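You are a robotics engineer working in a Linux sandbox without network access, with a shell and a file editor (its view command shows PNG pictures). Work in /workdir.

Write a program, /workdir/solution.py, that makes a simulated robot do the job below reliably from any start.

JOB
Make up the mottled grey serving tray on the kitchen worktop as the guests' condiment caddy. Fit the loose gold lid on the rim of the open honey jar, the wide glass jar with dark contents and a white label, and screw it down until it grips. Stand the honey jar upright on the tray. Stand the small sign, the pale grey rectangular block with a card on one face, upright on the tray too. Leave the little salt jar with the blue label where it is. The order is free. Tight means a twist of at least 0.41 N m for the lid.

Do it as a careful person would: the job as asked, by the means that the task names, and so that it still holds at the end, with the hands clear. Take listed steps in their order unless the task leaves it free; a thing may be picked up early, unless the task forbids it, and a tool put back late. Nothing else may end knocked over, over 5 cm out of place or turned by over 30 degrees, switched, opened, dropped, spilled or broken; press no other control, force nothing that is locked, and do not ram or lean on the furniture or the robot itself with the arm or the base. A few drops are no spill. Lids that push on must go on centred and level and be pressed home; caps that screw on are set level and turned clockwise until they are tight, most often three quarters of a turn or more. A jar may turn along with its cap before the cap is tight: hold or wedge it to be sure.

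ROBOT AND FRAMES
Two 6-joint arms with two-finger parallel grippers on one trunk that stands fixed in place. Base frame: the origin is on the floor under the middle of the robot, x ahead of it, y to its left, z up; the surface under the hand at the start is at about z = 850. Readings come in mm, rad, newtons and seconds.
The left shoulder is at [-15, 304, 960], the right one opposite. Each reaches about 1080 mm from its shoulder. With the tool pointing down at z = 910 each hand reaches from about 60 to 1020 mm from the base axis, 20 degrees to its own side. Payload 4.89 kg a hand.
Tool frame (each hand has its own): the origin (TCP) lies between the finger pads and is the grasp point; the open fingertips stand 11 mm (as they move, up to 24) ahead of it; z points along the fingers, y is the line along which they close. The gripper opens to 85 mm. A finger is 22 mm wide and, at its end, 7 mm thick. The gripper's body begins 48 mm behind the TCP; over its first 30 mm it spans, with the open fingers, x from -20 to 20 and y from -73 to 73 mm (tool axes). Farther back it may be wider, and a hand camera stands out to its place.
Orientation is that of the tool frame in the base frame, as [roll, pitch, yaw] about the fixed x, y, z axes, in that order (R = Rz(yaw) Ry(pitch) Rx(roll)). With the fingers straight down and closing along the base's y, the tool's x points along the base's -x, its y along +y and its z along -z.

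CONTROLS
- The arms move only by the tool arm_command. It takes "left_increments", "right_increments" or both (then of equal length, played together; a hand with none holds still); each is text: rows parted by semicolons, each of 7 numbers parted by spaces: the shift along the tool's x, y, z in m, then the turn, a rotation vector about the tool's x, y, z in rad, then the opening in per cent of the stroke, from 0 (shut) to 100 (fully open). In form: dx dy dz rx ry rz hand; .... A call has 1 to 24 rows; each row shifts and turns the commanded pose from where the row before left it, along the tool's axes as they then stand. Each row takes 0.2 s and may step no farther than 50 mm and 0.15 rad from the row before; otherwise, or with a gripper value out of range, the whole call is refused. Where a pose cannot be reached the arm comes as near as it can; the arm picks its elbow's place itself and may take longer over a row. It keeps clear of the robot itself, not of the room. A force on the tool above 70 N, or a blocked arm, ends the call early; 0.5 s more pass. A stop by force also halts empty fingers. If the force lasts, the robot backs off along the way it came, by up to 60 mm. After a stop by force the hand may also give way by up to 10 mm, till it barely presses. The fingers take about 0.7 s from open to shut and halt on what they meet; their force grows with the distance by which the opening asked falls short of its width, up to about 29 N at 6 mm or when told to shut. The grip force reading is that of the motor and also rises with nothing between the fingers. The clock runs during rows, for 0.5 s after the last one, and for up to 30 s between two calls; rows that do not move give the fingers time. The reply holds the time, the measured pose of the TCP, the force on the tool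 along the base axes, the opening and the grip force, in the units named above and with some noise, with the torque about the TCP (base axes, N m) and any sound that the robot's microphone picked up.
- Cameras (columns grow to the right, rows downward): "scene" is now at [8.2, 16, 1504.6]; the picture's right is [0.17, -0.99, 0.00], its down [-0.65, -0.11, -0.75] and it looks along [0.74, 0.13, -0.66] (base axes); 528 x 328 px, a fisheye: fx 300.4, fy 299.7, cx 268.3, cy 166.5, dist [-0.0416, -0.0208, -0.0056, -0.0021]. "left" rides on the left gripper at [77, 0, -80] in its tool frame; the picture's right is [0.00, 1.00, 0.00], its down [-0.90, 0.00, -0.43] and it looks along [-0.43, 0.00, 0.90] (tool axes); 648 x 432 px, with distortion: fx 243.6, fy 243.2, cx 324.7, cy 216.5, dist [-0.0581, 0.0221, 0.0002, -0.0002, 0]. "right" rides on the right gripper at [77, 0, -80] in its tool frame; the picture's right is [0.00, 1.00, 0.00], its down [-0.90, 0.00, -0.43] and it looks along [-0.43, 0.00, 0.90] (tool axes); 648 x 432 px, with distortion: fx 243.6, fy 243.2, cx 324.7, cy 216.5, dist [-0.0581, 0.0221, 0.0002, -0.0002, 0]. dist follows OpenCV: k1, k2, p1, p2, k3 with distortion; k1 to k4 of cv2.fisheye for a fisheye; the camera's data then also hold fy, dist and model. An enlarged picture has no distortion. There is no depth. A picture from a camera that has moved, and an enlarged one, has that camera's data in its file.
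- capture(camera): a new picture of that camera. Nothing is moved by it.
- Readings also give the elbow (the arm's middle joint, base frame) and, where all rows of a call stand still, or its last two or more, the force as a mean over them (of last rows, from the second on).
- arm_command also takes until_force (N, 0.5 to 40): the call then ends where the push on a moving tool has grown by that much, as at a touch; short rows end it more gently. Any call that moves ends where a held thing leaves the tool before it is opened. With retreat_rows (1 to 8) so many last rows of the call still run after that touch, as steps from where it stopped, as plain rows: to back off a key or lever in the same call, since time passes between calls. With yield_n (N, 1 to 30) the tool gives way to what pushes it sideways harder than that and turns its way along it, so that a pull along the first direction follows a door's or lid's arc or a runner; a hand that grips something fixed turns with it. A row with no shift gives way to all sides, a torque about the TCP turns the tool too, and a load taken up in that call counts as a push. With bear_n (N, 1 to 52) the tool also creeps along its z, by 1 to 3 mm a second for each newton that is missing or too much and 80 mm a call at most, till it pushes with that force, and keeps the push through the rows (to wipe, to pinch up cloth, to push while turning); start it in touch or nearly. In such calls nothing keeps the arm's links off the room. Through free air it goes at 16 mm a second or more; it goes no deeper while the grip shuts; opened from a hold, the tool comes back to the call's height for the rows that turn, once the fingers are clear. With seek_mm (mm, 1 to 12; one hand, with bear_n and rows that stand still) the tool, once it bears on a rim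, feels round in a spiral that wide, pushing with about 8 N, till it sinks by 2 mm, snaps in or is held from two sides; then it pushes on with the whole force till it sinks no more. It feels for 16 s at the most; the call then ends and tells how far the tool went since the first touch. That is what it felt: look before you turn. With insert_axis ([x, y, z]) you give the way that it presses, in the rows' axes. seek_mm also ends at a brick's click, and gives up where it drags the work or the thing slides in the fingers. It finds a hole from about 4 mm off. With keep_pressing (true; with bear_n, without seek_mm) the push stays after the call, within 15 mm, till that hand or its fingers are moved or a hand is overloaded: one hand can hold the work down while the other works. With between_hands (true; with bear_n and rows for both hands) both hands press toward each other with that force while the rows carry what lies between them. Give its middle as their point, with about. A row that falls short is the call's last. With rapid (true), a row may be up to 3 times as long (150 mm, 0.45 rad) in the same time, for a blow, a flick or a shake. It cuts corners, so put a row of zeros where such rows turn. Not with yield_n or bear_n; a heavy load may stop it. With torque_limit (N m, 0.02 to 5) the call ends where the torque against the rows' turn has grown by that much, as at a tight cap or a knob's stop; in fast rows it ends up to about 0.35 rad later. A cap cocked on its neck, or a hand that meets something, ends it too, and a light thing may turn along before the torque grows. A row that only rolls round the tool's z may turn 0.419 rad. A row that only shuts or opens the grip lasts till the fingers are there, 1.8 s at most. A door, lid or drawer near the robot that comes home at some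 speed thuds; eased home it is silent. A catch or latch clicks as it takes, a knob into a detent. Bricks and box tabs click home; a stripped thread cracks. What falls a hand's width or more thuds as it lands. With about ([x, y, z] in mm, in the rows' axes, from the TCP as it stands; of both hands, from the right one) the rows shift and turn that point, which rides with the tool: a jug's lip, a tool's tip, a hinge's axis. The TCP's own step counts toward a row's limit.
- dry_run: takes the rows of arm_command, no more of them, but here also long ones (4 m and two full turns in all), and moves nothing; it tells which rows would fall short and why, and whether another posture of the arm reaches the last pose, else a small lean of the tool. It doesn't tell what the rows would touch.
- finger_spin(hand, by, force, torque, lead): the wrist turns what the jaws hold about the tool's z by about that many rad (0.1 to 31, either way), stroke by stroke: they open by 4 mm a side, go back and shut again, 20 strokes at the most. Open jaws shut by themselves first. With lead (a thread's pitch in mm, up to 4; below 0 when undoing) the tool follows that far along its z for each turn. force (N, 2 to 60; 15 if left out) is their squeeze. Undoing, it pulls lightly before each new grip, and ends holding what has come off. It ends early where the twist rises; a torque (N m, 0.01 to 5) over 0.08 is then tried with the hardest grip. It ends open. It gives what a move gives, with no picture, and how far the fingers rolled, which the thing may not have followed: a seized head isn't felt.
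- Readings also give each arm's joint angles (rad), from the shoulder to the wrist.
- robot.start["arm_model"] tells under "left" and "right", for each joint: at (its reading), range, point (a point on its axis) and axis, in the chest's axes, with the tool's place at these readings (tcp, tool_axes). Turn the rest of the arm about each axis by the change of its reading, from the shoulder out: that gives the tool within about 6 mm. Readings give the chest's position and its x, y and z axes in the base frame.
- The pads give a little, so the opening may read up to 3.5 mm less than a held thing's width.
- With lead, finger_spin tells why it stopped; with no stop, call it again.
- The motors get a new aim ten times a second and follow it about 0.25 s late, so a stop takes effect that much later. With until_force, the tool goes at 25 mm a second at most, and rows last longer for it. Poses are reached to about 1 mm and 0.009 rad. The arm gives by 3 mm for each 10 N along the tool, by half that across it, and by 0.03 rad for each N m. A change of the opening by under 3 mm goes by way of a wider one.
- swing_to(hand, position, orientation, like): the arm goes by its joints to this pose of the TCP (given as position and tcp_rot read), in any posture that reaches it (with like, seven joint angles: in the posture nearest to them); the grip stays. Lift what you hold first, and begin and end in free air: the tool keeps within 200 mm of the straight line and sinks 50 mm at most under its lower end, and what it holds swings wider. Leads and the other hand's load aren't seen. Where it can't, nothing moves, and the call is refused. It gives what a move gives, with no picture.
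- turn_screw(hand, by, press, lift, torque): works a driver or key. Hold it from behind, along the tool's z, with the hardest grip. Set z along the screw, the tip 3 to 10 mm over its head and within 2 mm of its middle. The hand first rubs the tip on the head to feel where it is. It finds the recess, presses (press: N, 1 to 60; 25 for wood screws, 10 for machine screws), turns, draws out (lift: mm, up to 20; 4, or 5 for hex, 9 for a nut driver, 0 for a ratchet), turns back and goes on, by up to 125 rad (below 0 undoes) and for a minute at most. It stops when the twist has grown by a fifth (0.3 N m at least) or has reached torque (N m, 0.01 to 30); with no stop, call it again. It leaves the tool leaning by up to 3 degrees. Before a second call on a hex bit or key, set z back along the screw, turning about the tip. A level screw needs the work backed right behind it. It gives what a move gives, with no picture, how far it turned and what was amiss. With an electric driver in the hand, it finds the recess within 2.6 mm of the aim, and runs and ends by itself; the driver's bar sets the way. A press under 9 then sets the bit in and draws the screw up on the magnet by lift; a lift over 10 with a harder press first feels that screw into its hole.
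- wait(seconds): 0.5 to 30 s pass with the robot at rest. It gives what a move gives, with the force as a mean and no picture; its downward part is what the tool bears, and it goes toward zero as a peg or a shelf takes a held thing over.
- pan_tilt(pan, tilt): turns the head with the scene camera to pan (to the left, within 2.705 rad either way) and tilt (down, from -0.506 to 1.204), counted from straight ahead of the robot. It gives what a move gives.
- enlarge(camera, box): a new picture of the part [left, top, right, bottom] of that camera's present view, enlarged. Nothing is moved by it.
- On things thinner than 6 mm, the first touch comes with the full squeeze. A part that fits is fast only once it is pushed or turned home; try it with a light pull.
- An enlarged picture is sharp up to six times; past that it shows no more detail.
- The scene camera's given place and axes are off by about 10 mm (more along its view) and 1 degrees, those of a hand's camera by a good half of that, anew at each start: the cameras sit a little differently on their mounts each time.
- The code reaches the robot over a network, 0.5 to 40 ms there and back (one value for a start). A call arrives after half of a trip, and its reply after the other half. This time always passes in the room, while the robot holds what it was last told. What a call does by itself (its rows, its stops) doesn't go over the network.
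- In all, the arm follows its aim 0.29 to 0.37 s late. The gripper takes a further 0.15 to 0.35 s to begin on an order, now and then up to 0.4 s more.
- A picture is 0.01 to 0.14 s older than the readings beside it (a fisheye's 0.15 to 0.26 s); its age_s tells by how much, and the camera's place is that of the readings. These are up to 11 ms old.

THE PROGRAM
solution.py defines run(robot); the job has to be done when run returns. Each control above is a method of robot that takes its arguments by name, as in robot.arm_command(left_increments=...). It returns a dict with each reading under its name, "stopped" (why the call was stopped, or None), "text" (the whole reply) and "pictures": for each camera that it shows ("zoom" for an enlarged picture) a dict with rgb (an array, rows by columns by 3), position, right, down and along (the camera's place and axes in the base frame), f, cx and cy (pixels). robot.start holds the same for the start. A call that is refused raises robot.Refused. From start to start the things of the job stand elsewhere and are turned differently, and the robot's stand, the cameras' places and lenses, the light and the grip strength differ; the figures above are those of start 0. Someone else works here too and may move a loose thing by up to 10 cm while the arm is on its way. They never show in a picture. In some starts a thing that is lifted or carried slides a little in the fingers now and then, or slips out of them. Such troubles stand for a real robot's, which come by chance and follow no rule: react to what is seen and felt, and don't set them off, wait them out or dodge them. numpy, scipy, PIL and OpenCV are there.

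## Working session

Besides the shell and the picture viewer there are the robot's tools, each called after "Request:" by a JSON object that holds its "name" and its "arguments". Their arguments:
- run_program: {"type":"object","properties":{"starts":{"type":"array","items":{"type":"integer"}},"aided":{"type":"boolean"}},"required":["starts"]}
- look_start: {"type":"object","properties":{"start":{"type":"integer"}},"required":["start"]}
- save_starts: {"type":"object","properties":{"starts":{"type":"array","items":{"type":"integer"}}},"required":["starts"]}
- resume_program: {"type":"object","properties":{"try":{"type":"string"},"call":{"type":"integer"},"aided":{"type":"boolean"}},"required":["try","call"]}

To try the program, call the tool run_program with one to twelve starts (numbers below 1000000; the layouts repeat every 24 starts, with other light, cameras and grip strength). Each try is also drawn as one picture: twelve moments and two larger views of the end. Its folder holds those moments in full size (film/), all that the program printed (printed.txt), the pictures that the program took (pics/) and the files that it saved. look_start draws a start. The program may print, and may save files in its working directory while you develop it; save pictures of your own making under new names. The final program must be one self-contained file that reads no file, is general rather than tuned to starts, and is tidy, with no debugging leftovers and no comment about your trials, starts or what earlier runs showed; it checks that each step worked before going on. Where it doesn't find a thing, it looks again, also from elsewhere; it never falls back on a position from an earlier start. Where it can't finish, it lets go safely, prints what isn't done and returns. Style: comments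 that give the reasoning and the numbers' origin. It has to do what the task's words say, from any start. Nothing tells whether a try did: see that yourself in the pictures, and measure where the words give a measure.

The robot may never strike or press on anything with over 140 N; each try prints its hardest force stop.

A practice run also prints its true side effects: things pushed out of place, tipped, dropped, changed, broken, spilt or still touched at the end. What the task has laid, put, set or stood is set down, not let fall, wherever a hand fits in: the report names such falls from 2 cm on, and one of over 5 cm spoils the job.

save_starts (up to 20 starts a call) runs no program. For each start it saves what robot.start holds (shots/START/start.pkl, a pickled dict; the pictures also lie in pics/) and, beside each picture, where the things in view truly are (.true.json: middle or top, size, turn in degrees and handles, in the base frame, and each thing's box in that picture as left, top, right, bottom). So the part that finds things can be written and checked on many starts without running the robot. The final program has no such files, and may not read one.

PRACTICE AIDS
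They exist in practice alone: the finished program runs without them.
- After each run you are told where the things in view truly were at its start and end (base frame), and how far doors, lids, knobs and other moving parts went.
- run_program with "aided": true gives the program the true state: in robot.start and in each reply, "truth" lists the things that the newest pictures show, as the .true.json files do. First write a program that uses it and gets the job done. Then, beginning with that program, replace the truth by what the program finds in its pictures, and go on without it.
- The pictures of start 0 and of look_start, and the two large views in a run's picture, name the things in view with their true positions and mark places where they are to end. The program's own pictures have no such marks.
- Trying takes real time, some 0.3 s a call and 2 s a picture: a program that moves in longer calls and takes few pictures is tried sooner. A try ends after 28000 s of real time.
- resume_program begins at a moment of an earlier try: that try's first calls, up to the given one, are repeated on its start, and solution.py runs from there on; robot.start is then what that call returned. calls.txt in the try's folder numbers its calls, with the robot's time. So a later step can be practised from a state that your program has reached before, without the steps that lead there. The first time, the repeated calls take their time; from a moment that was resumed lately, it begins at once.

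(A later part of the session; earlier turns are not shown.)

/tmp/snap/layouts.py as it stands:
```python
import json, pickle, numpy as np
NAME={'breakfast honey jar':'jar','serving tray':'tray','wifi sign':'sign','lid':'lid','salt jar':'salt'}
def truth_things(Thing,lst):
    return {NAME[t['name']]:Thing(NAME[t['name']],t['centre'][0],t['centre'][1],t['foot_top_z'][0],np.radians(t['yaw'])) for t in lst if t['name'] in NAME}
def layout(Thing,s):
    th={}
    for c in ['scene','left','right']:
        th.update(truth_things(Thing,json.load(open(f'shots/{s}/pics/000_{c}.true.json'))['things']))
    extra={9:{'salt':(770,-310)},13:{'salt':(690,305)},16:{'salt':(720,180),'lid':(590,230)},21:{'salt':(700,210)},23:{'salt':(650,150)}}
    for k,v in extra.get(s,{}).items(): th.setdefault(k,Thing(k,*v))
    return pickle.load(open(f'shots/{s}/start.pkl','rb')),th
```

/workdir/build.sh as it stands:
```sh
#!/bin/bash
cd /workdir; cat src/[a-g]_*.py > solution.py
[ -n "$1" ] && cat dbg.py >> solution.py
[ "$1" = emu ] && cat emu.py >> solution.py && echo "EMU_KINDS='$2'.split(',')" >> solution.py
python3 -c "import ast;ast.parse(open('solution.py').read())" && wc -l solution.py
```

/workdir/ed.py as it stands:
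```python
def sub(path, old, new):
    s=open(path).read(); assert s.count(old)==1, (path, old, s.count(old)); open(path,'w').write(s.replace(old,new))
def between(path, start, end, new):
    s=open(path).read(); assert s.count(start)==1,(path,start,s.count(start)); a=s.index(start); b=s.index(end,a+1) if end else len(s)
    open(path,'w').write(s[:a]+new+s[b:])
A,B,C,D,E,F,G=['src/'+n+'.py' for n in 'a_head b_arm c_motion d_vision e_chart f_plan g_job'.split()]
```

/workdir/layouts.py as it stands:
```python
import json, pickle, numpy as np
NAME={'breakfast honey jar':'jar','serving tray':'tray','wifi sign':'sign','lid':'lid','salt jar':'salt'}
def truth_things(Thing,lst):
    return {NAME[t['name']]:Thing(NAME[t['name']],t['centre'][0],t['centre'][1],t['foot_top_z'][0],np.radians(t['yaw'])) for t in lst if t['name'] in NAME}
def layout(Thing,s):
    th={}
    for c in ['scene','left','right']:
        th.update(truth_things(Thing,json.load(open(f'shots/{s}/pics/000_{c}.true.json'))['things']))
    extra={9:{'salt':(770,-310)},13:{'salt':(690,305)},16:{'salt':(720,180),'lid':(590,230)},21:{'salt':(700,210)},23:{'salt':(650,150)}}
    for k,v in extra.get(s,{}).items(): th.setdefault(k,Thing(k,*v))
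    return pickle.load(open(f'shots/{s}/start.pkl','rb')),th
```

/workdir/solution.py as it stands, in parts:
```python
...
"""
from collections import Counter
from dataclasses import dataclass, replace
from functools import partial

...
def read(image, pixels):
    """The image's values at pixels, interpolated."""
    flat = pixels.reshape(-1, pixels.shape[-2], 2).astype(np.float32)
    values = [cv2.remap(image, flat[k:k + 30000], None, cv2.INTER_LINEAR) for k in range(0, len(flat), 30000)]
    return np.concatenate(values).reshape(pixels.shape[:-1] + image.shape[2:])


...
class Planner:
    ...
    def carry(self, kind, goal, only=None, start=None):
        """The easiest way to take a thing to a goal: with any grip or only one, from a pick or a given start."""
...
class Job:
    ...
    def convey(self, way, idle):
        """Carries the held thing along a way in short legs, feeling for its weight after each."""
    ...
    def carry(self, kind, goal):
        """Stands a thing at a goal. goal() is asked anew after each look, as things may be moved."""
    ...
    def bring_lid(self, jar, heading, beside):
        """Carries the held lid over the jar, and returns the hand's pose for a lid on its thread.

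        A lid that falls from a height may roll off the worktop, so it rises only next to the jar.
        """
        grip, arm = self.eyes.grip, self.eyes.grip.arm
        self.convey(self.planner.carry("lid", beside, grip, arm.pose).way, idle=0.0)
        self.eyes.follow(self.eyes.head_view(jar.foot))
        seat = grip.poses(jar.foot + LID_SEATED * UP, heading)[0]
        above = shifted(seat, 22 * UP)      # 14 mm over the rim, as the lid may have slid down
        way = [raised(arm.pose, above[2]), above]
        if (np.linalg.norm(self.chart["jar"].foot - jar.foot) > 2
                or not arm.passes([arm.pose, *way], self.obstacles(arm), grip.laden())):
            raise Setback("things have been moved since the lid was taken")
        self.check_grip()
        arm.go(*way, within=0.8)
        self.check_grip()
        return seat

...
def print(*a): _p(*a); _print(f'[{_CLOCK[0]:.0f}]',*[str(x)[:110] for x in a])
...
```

View /tmp/m.png

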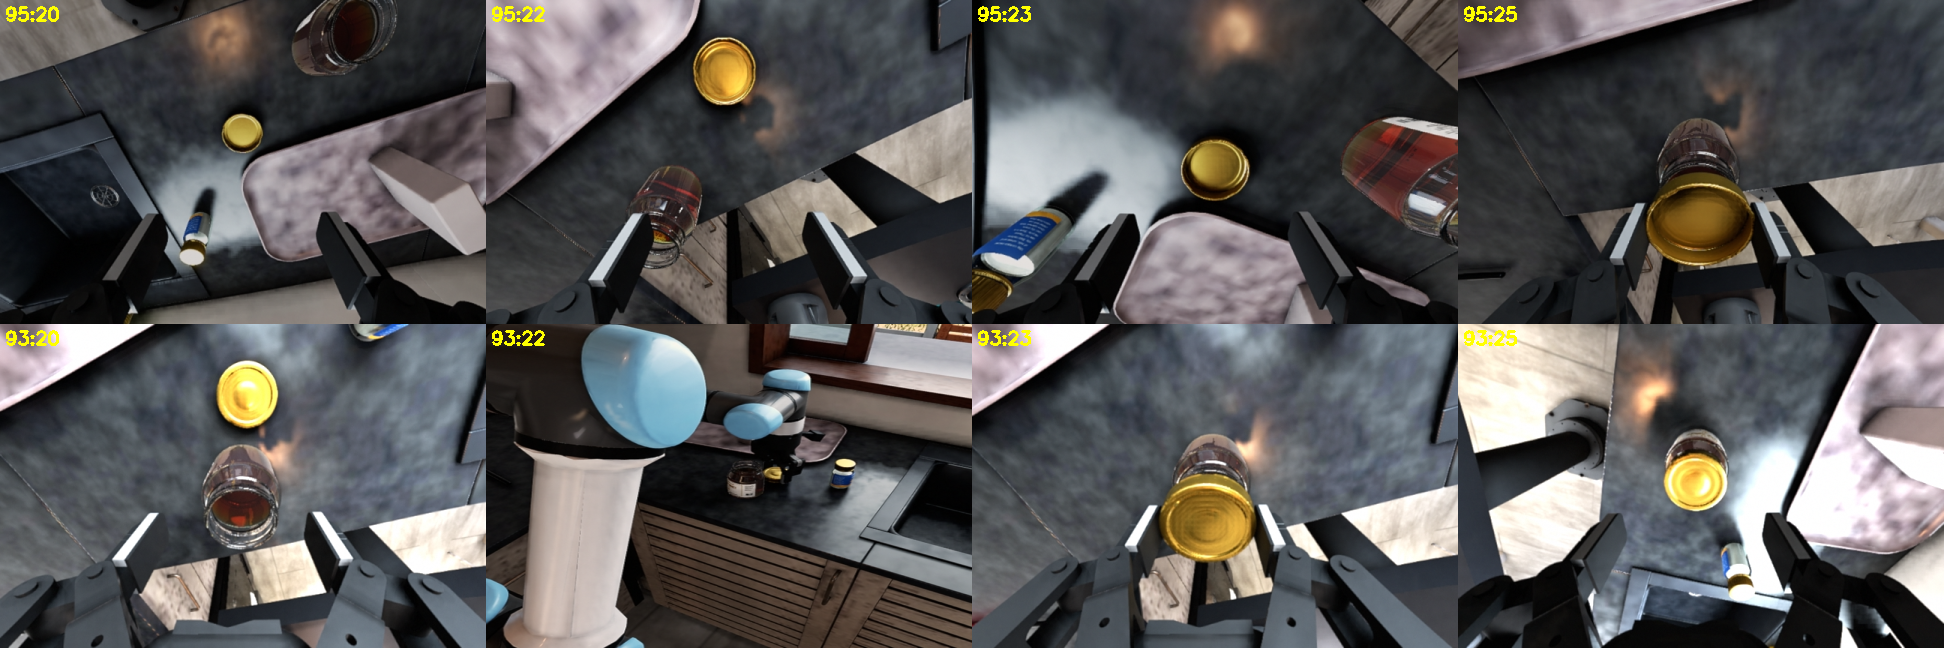

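```bash
cd /workdir && awk -F'[][]' '$2+0>725 && $2+0<900' runs/023_start95/log.txt | cut -c1-200; cat plib.py | head -40
```

```text
[ 729.0]   took: gap 58.8 grip force 42.6 ahead -0.3 height 21.0
[ 729.0] seat_lid 
[ 730.0]   lid in fingers: askew, true [-1.   0.5  8. ]
[ 730.0] Setback: the lid sits askew in the fingers.
[ 730.0] make_safe 
[ 745.9] touch_down 
[ 754.4]    arm l {'until_force': 5.0} at [547.2 537.4 869.6] F [ 0.  -0.8  0.7] M [0.02, 0.07, 0.0] gap 58.8 ose now lies on the row's line, as far along as the tool got
[ 754.4]   touch_down -> None {'lid': ([547.0, 537.0, 863.0], 157.0, 180), 'jar': ([550.0, 427.0, 898.0], -131.0, 0), 'sign': ([775.0, 533.0, 911.0], -150.0, 0)}
[ 766.3] survey 
[ 768.5]  fol#70 s: tray 0.94 (-0.4,-0.1,1d ±4) | salt 0.36/w0.36 (1.9,-1.0 ±4) | sign 0.73/w0.73 (0.7,-1.8,-0d ±4) | jar 0.49/w0.49 (0.0,-0.3 ±0)
[ 768.5]  dis#70 s: lid w0.21 | jar w0.49/w0.00 (0.0,-0.3 ±0)
[ 771.7]  fol#71 s: tray 0.61 (-0.4,-0.2,1d ±4) | sign 0.73/w0.73 (0.8,-1.8,-0d ±4) | jar 0.50/w0.50 (0.0,-0.3 ±0)
[ 771.7]  dis#71 s: lid w0.23 | jar w0.50/w0.00 (0.0,-0.3 ±0)
[ 775.0]  fol#72 s: tray 0.94 (-0.4,-0.2,1d ±4) | salt 0.34/w0.34 (1.9,-1.0 ±4) | sign 0.73/w0.73 (0.8,-1.8,-0d ±4) | jar 0.50/w0.49 (0.0,-0.3 ±0)
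[ 775.0]  dis#72 s: lid w0.00 | jar w0.49/w0.00 (0.0,-0.3 ±0)
[ 779.3]  fol#73 l: tray 0.82 (-0.3,-0.2,1d ±4) | salt 0.51 (1.9,-1.0 ±4) | sign 0.76 (0.8,-1.8,-0d ±4) | jar 0.73 (0.0,-0.3 ±0)
[ 779.3]  dis#73 l: lid w0.90 (-0.1,1.9 ±13) | jar w0.72/w0.00 (0.0,-0.3 ±0)
[ 782.9]  fol#74 l: tray 0.77 (-0.3,-0.1,1d ±4) | lid 0.80/w0.80 (-0.4,1.2 ±8) | salt 0.58 (1.8,-1.1 ±4) | sign 0.67/w0.67 (0.8,-1.7,-0d ±4) | jar 0.54 (0.0,-0.3 ±0)
[ 782.9] stand_on_tray jar 
[ 791.3]  fol#75 l: tray 0.79 (-0.2,-0.1,1d ±4) | lid 0.83 (0.8,1.1 ±6) | jar 0.68 (0.0,-0.3 ±0) L-0.2
[ 794.5] take jar left tilt 0 ahead 0 heading 165 [550.  426.7 908. ]
[ 803.9]   took: gap 69.6 grip force 42.9 ahead -0.1 height 58.4 L4.5 L4.3 L4.4 L4.5 L4.4 L4.7 L4.5 L4.5 L4.6
[ 846.1]  fol#76 l: sign 0.05 (0.8,-1.7,-0d ±4)
[ 848.6]  fol#77 s: tray 0.67 (-0.2,-0.2,1d ±4) | lid 0.00/w0.00 (0.8,1.1 ±6) | salt 0.33/w0.33 (1.8,-1.0 ±4) | sign 0.28 (0.9,-1.7,-0d ±4)
[ 848.6] touch_down 
[ 852.7]    arm l {'until_force': 5.0} at [755.  391.4 912.6] F [ 0.4  0.  -3. ] M [0.01, -0.06, -0.03] gap 69.6 ose now lies on the row's line, as far along as the tool got
[ 852.7]   touch_down -> None {'lid': ([547.0, 537.0, 857.0], 156.0, 180), 'jar': ([754.0, 392.0, 902.0], -146.0, 0), 'sign': ([775.0, 533.0, 911.0], -150.0, 0)}
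[ 857.1]  fol#78 l: tray 0.38 (-0.1,-0.2,1d ±4) | sign 0.73/w0.73 (0.9,-1.7,-0d ±4) | jar 0.52/w0.52 (1.6,-0.2 ±7)
[ 857.1] fit_lid 
[ 865.9]  fol#79 l: tray 0.54 (-0.3,-0.3,1d ±4) | lid 0.65/w0.66 (-0.1,1.0 ±5) | sign 0.69/w0.68 (0.8,-1.8,-0d ±4) | jar 0.81 (1.8,0.2 ±6)
[ 865.9]   pinpoint jar 0.7,-0.9 ±0.7 cam [ 0.3 -4.5 14.6 -0.1  0.7  0.3]
[ 865.9] pick_lid 
[ 870.3]  fol#80 l: lid 0.94 (-0.4,1.1 ±4)
[ 870.3]   pinpoint lid 0.2,-0.5 ±0.7 cam [ 0.3 -4.6 14.6 -0.2  0.6  0.3]
[ 875.5]  fol#81 l: lid 0.75/w0.76 (0.2,-0.5 ±1)
[ 875.5] take lid left tilt 0 ahead 0 heading 0 [547.2 536.5 871. ]
[ 882.4]   took: gap 58.5 grip force 42.9 ahead -0.7 height 21.6
[ 882.4] bring_lid 
[ 882.4] Setback: no way to carry the lid.
[ 882.4] make_safe 
[ 882.4] touch_down 
[ 883.6]    arm l {'until_force': 5.0} at [546.6 536.4 871.5] F [-0.4  0.2 -0.4] M [0.02, -0.03, -0.02] gap 58.5 ose now lies on the row's line, as far along as the tool got
[ 883.6]   touch_down -> None {'lid': ([547.0, 537.0, 857.0], 156.0, 179), 'jar': ([754.0, 392.0, 902.0], -146.0, 0), 'sign': ([775.0, 533.0, 911.0], -150.0, 0)}
[ 894.0] survey 
[ 896.1]  fol#82 s: tray 0.94 (-0.4,-0.3,1d ±4) | salt 0.35/w0.35 (1.7,-1.0 ±4) | sign 0.73/w0.73 (0.7,-1.9,-0d ±4) | jar 0.44/w0.44 (0.7,-0.9 ±1)
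[ 896.1]  dis#82 s: lid w0.23 | jar w0.44/w0.00 (0.7,-0.9 ±1)
[ 899.3]  fol#83 s: tray 0.58 (-0.5,-0.2,1d ±4) | sign 0.71/w0.71 (0.6,-1.9,-0d ±4) | jar 0.41/w0.41 (0.7,-0.9 ±1)
[ 899.3]  dis#83 s: lid w0.25 | jar w0.41/w0.06 (0.7,-0.9 ±1)
import time,pickle,sys
exec(''.join(open(f'src/{n}.py').read() for n in ('a_head','b_arm','c_motion','d_vision','e_chart','f_plan')))
np.set_printoptions(precision=2,suppress=True,linewidth=200)
import layouts
SALT={13:(720,313),16:(766,180),21:(720,211),23:(778,180)}
def setup(s,seed=None):
    start,th=layouts.layout(Thing,s)
    if s in SALT: th['salt']=Thing('salt',*SALT[s])
    if seed is not None:
        rng=np.random.default_rng([s,seed]); d=rng.uniform(-50,50,2)
        for t in th.values(): t.x+=d[0]; t.y+=d[1]
        for _ in range(100):
            k=rng.choice(['jar','sign','lid']); n=replace(th[k]); a=rng.uniform(0,6.28); r=rng.uniform(30,100); n.x+=r*np.cos(a); n.y+=r*np.sin(a)
            if all(o.beyond_edge(n.outline).min()>10 for o in th.values() if o.kind!=k): th[k]=n; break
    class R: pass
    R.start=dict(start); link=Link(R); arms=[Arm(link,x) for x in ('left','right')]
    for a in arms:
        link.readings[a.side+'_position']=a.rest[:3]; link.readings[a.side+'_tcp_rot']=Rotation.from_matrix(tool_axes(a.rest)).as_euler('xyz')
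    chart=Chart()
    for t in th.values(): chart.place(t,2.0)
    return chart,arms,Planner(chart,arms)
def say(c):
    t=c.grip.thing(c.down)
    return f"{c.grip.arm.side[0]} t{np.degrees(c.grip.tilt):.0f} a{c.grip.ahead:.0f} w{len(c.way)} turn{np.degrees(c.way[-1][3]-c.way[0][3]):.0f}"
def simulate(s,seed=None):
    chart,arms,P=setup(s,seed); corners=[t.foot for t in chart.things()]; log=[]; t0=time.time()
    def do(kind,goal,tag):
        c=P.carry(kind,goal); old=chart[kind]; t=c.grip.thing(c.down); chart.place(t,2.0)
        log.append(f"{tag}[{say(c)} "+(f"m{P.margin(t.outline):.0f}]" if t.z>851 else f"({old.x:.0f},{old.y:.0f})->({t.x:.0f},{t.y:.0f})]"))
    def to_tray(kind,later):
        try: do(kind,P.on_tray(kind,later),kind)
        except NoPlan:
            do(kind,Goal(P.worktop_feet(corners),P.staging(kind)),'STAGE-'+kind); do(kind,P.on_tray(kind,later),kind)
    def close():
        arm=P.nearest_first(chart['jar'].foot)[0]
        if P.seat(arm,chart['jar']) is None:
            do('jar',Goal(P.worktop_feet(corners),lambda j:P.seat(P.nearest_first(j.foot)[0],j) is not None and P.hold(j,1.0)),'OPEN-MOVE')
        g=grips(arm,'lid')[0]
        poses,costs=P.picks(g,chart['lid'],P.obstacles(arm,'lid'),LID_APPROACH)
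        if not np.isfinite(costs).any(): log.append('NO LID PICK')
```

```bash
cd /workdir && python3 - <<'EOF'
from ed import *
sub(G,"""        self.convey(self.planner.carry("lid", beside, grip, arm.pose).way, idle=0.0)
""","""        with suppress(NoPlan):      # with no room there, it rises where it lay
            self.convey(self.planner.carry("lid", beside, grip, arm.pose).way, idle=0.0)
""")
sub(A,"from collections import Counter\n","from collections import Counter\nfrom contextlib import suppress\n")
EOF
grep -H "TRUTH moved" runs/01[89]*/log.txt runs/02*/log.txt | cut -c1-170 | awk '{print}' | head -60; ./build.sh; awk 'length>120' solution.py | wc -l; awk 'length>110' solution.py | wc -l; python3 -m pyflakes solution.py 2>&1 | head; python3 -m pycodestyle --version 2>&1 | head -1
```

```text
runs/018_start12/log.txt:[  64.8]    TRUTH moved tray [1013.0, -396.0, 858.0] -> [1028.0, -414.0, 858.0] yaw 140.0 135.0
runs/018_start22/log.txt:[ 166.0]    TRUTH moved jar [686.0, 276.0, 898.0] -> [680.0, 282.0, 898.0] yaw -53.0 -51.0
runs/022_start63/log.txt:[ 207.5]    TRUTH moved jar [677.0, -158.0, 899.0] -> [678.0, -160.0, 921.0] yaw 173.0 173.0
runs/022_start63/log.txt:[ 209.8]    TRUTH moved jar [678.0, -160.0, 921.0] -> [794.0, -155.0, 921.0] yaw 173.0 174.0
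runs/022_start63/log.txt:[ 211.4]    TRUTH moved jar [794.0, -155.0, 921.0] -> [796.0, -156.0, 898.0] yaw 174.0 174.0
runs/022_start65/log.txt:[ 370.2]    TRUTH moved jar [798.0, -210.0, 901.0] -> [807.0, -204.0, 898.0] yaw -42.0 -42.0
runs/022_start65/log.txt:[ 370.2]    TRUTH moved lid [792.0, -213.0, 945.0] -> [807.0, -204.0, 943.0] yaw 6.0 5.0
runs/022_start67/log.txt:[ 185.0]    TRUTH moved jar [694.0, -138.0, 899.0] -> [694.0, -139.0, 921.0] yaw -29.0 -29.0
runs/022_start67/log.txt:[ 187.3]    TRUTH moved jar [694.0, -139.0, 921.0] -> [796.0, -202.0, 921.0] yaw -29.0 -45.0
runs/022_start67/log.txt:[ 190.3]    TRUTH moved jar [796.0, -202.0, 921.0] -> [797.0, -202.0, 898.0] yaw -45.0 -45.0
runs/023_start95/log.txt:[ 288.8]    TRUTH moved lid [549.0, 421.0, 953.0] -> [550.0, 434.0, 953.0] yaw -130.0 -133.0
runs/023_start95/log.txt:[ 938.7]    TRUTH moved lid [547.0, 536.0, 857.0] -> [547.0, 523.0, 857.0] yaw 155.0 154.0
1771 solution.py
6
44
python3.13: No module named pyflakes
python3.13: No module named pycodestyle
```

```bash
cd /workdir && awk -F'[][]' '$2+0>905 && $2+0<950' runs/023_start95/log.txt | cut -c1-200; echo; awk -F'[][]' '$2+0>258 && $2+0<295' runs/023_start95/log.txt | cut -c1-250; awk 'length>120 {print FILENAME": "FNR": "$0}' src/*.py
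```

```text
[ 906.9]  fol#85 l: tray 0.88 (-0.4,-0.1,1d ±3) | salt 0.52 (1.6,-0.9 ±4) | sign 0.73/w0.73 (0.6,-1.9,-0d ±4) | jar 0.53/w0.53 (0.7,-0.9 ±1)
[ 906.9]  dis#85 l: lid w0.89 (-3.5,-2.4 ±13) | jar w0.53/w0.00 (0.7,-0.9 ±1)
[ 910.9]  fol#86 l: tray 0.70 (-0.4,-0.1,1d ±3) | lid 0.79/w0.79 (-3.2,-0.7 ±8) | salt 0.57 (1.5,-1.0 ±4) | sign 0.64/w0.64 (0.7,-1.8,-0d ±4)
[ 910.9] fit_lid 
[ 918.3]  fol#87 l: tray 0.53 (-0.6,0.0,1d ±3) | lid 0.65/w0.65 (-3.2,0.5 ±7) | sign 0.68/w0.67 (0.5,-1.9,-0d ±3) | jar 0.81 (0.7,-0.9 ±1)
[ 918.3]   pinpoint jar 0.6,-0.8 ±0.6 cam [ 0.3 -4.5 14.8 -0.1  0.7  0.3]
[ 918.3] pick_lid 
[ 922.7]  fol#88 l: lid 0.96 (-1.8,0.2 ±5)
[ 922.7]   pinpoint lid 0.3,-0.9 ±0.7 cam [ 0.2 -4.6 14.9 -0.1  0.7  0.3]
[ 927.9]  fol#89 l: lid 0.81 (0.3,-0.9 ±1)
[ 927.9] take lid left tilt 0 ahead 0 heading 0 [547.3 536.1 871. ]
[ 935.9]   took: gap 58.7 grip force 41.9 ahead -0.4 height 20.8
[ 935.9] bring_lid 
[ 935.9] Setback: no way to carry the lid.
[ 935.9] make_safe 
[ 935.9] touch_down 
[ 937.2]    arm l {'until_force': 5.0} at [547.  536.3 870.7] F [-0.2 -0.9  1.8] M [0.02, -0.04, -0.04] gap 58.7 ose now lies on the row's line, as far along as the tool got
[ 937.2]   touch_down -> None {'lid': ([547.0, 536.0, 857.0], 155.0, 179), 'jar': ([754.0, 392.0, 902.0], -146.0, 0), 'sign': ([775.0, 533.0, 911.0], -150.0, 0)}
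[ 938.7]    TRUTH moved lid [547.0, 536.0, 857.0] -> [547.0, 523.0, 857.0] yaw 155.0 154.0
[ 947.6] survey 
[ 949.9]  fol#90 s: tray 0.94 (-0.7,-0.0,1d ±3) | salt 0.35/w0.35 (1.4,-0.9 ±3) | sign 0.72/w0.71 (0.5,-1.9,-0d ±3) | jar 0.44/w0.44 (0.6,-0.8 ±1)
[ 949.9]  dis#90 s: lid w0.22 | jar w0.44/w0.00 (0.6,-0.8 ±1)

[ 259.2]    arm l {'until_force': 3.0} at [549.1 421.9 966.5] F [ 0.  -0.3  1. ] M [-0.01, 0.01, 0.01] gap 59.2 ose now lies on the row's line, as far along as the tool got
[ 259.2] screw_on [549.  422.2 958.4]
[ 260.7]    arm l {'bear_n': 9.0} at [549.3 421.8 966.3] F [-1.4  0.7  9.4] M [-0.16, 0.09, 0.0] gap 59.2 
[ 277.6]    arm l {'bear_n': 9.0, 'seek_mm': 4} at [549.2 420.9 966.2] F [ 1.5 -0.3  9.3] M [-0.2, 0.03, 0.04] gap 59.2 
[ 277.6] 
[ 282.2]    arm l {'bear_n': 9.0, 'torque_limit': 0.3} at [548.9 420.5 966.2] F [ 1.3 -0.1  9.3] M [-0.14, 0.01, 0.0] gap 59.2 
[ 286.9]    arm l {'bear_n': 9.0} at [548.4 420.9 966.2] F [-0.5 -0.2 10. ] M [-0.17, 0.09, -0.08] gap 59.2 
[ 288.8]    TRUTH moved lid [549.0, 421.0, 953.0] -> [550.0, 434.0, 953.0] yaw -130.0 -133.0
[ 290.9] Setback: the lid does not catch on the jar.
[ 290.9] make_safe 
src/f_plan.py: 133:         offset = Rotation.from_euler("xyz", start[f"{arm.side}_tcp_rot"]).inv().apply(eye - start[f"{arm.side}_position"])
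src/f_plan.py: 203:                 costs = costs + 0.15 * np.abs(arm.roll(picks) - arm.roll(arm.pose)) + abs(grip.tilt) + abs(grip.ahead) / 60
src/f_plan.py: 263:         return lambda thing: any(self.picks(grip, thing, self.obstacles(grip.arm, kind))[1].min() < 0.3 for grip in able)
src/f_plan.py: 281:         poses = grid([jar.x], [jar.y], jar.z + np.r_[40, 50], np.arange(-np.pi, np.pi, np.pi / 24), np.radians([72, 78, 84]))
src/f_plan.py: 287:         costs += turner.strain([*np.swapaxes(strokes, 0, 1), backed(strokes[:, 0], LID_APPROACH)], things, hand, flipped=False)
src/g_job.py: 241:             if (self.planner.margin(standing.outline) > TRAY_RIM - 6 and self.chart.ground(standing) == round(standing.z)
```

```bash
cd /workdir && cp -r src /tmp/src_023 && awk 'length>110 {print FILENAME":"FNR": "$0}' src/*.py; python3 - <<'EOF'
import ast,re,collections
src=open('solution.py').read(); t=ast.parse(src)
names=collections.Counter(re.findall(r'[A-Za-z_]\w*',src))
for n in ast.walk(t):
    if isinstance(n,(ast.FunctionDef,ast.ClassDef)) and names[n.name]<2: print('unused def',n.name)
    if isinstance(n,ast.Name) and isinstance(n.ctx,ast.Store) and names[n.id]<2: print('unused name',n.id)
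    if isinstance(n,ast.Attribute) and isinstance(n.ctx,ast.Store) and names[n.attr]<2: print('unused attr',n.attr)
    if isinstance(n,ast.FunctionDef):
        used={x.id for x in ast.walk(n) if isinstance(x,ast.Name) and isinstance(x.ctx,ast.Load)}
        for x in ast.walk(n):
            if isinstance(x,ast.Name) and isinstance(x.ctx,ast.Store) and x.id not in used and x.id!='_': print('unused local',n.name,x.id)
        for a in n.args.args:
            if a.arg not in used and a.arg!='self': print('unused arg',n.name,a.arg)
EOF
```

```text
src/a_head.py:97:         own = np.abs((points - self.foot) @ self.sides.T) - np.array(SIZE[self.kind][:2]) / 2 + CORNER[self.kind]
src/c_motion.py:73:                          True: backed(np.array([*centre, self.kinematics.mirror * np.radians(50), 1.3]), -HAND)}
src/c_motion.py:140:             joints, spare, _ = self.kinematics.solve(poses[left], self.flipped if flipped is None else flipped)
src/c_motion.py:242:         ways = [[goal]] if min(here[2], goal[2]) >= HIGH - 55 or np.linalg.norm(here[:2] - goal[:2]) < 30 else []
src/c_motion.py:245:         ways = [[pose for last, pose in zip([here, *way], way) if np.abs(pose - last).max() > 0.001] for way in ways]
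src/d_vision.py:66:         return self.patch(colour, spots[np.linalg.norm(np.maximum(np.abs(spots) - inner, 0), axis=1) < corner])
src/d_vision.py:81:     "salt": Model().ring(18.5, 85).ring(18.5, 68, None).ring(20, 4, None).flanks(18.5, 68, 85).flanks(21, 6, 58)
src/d_vision.py:101:     gold = ramp((np.minimum(red, green) - blue) / (most + 15), 0.08, 0.25) * ramp(green / (red + 1), 0.5, 0.62)
src/d_vision.py:142:     return np.array(picture["position"], float), np.array([picture[name] for name in ("right", "down", "along")], float)
src/d_vision.py:240:         shifts, turns = (np.arange(-np.ceil(count), np.ceil(count) + 1) for count in (reach / step, turn * half / step))
src/d_vision.py:245:         poses = poses[(read(np.ones_like(clear), middles)[:, 0] > 0) & (distance > NEAREST) & (distance < FARTHEST)]
src/d_vision.py:269:         rings = level(np.linspace(0, 2 * np.pi, 60, endpoint=False))[:, None] * np.arange(16, 33, 0.5)[:, None]
src/e_chart.py:12:     THINGS = {kind: slice(18 + 3 * k, 21 + 3 * k) for k, kind in enumerate(("tray", "lid", "salt", "sign", "jar"))}
src/e_chart.py:27:         thing = Thing(kind, x, y, WORKTOP, yaw, 2.5 * np.sqrt(np.linalg.eigvalsh(self.spread[own, own][:2, :2])[-1]))
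src/e_chart.py:88:                 and surprise @ np.linalg.solve(effect @ self.spread @ effect.T + variance, surprise) < self.MOVED ** 2)
src/e_chart.py:131:         reply = self.link.call("enlarge", camera=camera, box=box) if box else self.link.call("capture", camera=camera)
src/e_chart.py:140:         self.link.call("pan_tilt", pan=float(bearing(sight)), tilt=float(np.arctan2(-sight[2], np.hypot(*sight[:2]))))
src/e_chart.py:200:         score = view.edge_score("lid", poses, edges, clear, wary=False) * view.colour_score("lid", poses, clear) ** 2
src/e_chart.py:208:         bare, shut = (view.find(name, jar, clear, self.chart.slack(view, jar) + 15)[1] for name in ("jar", "shut jar"))
src/f_plan.py:75:             found += [Grip(arm, kind, tilt, height, ahead) for ahead in (0.0, -20.0 * np.sign(tilt))[:1 + (sin > 0.4)]]
src/f_plan.py:81:     """Places for a thing's foot, a test of the thing as it would stand there, and a cost of the hand's poses."""
src/f_plan.py:122:         choices = grid(HEADINGS, np.radians(np.arange(-50, 51, 10)), [distance, distance + 80, distance + 180])
src/f_plan.py:133:         offset = Rotation.from_euler("xyz", start[f"{arm.side}_tcp_rot"]).inv().apply(eye - start[f"{arm.side}_position"])
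src/f_plan.py:146:         """The poses in which a grip can stand a thing on one of these places and leave it, and their costs."""
src/f_plan.py:151:         margin = self.margin(poses[:, None, :3] + laden[laden[:, 3] == 0, :3] @ np.swapaxes(tool_axes(poses), 1, 2))
src/f_plan.py:175:         ways += [[a, *high, b], [a, high[0], arm.drawn_in(high[0], 100), arm.drawn_in(high[1], 100), high[1], b]]
src/f_plan.py:176:         costs = [arm.way_cost([start, *way], obstacles, laden, flipped=False) + 0.3 * len(way) + 3 * (len(way) > 3)
src/f_plan.py:197:         """The easiest way to take a thing to a goal: with any grip or only one, from a pick or a given start."""
src/f_plan.py:203:                 costs = costs + 0.15 * np.abs(arm.roll(picks) - arm.roll(arm.pose)) + abs(grip.tilt) + abs(grip.ahead) / 60
src/f_plan.py:211:             place = (round(standing.x), round(standing.y), 0 if kind in ROUND else round(standing.yaw % np.pi, 1))
src/f_plan.py:254:         """Places for the lid next to the jar; best away from the worktop's edge, with the wrist wound back."""
src/f_plan.py:257:                     cost=lambda poses: tray.beyond_edge(poses[:, :3]) / 200 + np.abs(arm.roll(poses) - WOUND_BACK))
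src/f_plan.py:263:         return lambda thing: any(self.picks(grip, thing, self.obstacles(grip.arm, kind))[1].min() < 0.3 for grip in able)
src/f_plan.py:266:         """The pose that seats the lid on a jar with the wrist wound back, if the arm can run it down there."""
src/f_plan.py:281:         poses = grid([jar.x], [jar.y], jar.z + np.r_[40, 50], np.arange(-np.pi, np.pi, np.pi / 24), np.radians([72, 78, 84]))
src/f_plan.py:282:         stages = [poses, backed(poses, APPROACH / 2), backed(poses, APPROACH), raised(backed(poses, APPROACH))]
src/f_plan.py:286:         strokes = top + np.linspace(SWEEP, -SWEEP, 5)[:, None] * [0, 0, 0, 1, 0] + poses[:, None] * [0, 0, 0, 1, 0]
src/f_plan.py:287:         costs += turner.strain([*np.swapaxes(strokes, 0, 1), backed(strokes[:, 0], LID_APPROACH)], things, hand, flipped=False)
src/g_job.py:86:         views = [partial(self.eyes.head_view, np.hypot(*middle[:2]) * level(ahead + aside) + (WORKTOP + 40) * UP)
src/g_job.py:140:             total = costs[:, None] + costs + np.abs(apart - np.pi) + 0.2 * np.abs(rolls - arm.roll(arm.pose))[:, None]
src/g_job.py:241:             if (self.planner.margin(standing.outline) > TRAY_RIM - 6 and self.chart.ground(standing) == round(standing.z)
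src/g_job.py:343:         """Lowers the lid onto the neck. Returns the seat's pose, allowing for how the lid sits in the fingers."""
src/g_job.py:438:         steps = {"the sign is not on the tray": (not self.on_tray("sign"), lambda: self.stand_on_tray("sign")),
src/g_job.py:461:         for step in steps + [partial(step, arm) for step in (self.leave, self.rest, self.rest) for arm in arms]:
unused def __getitem__
```

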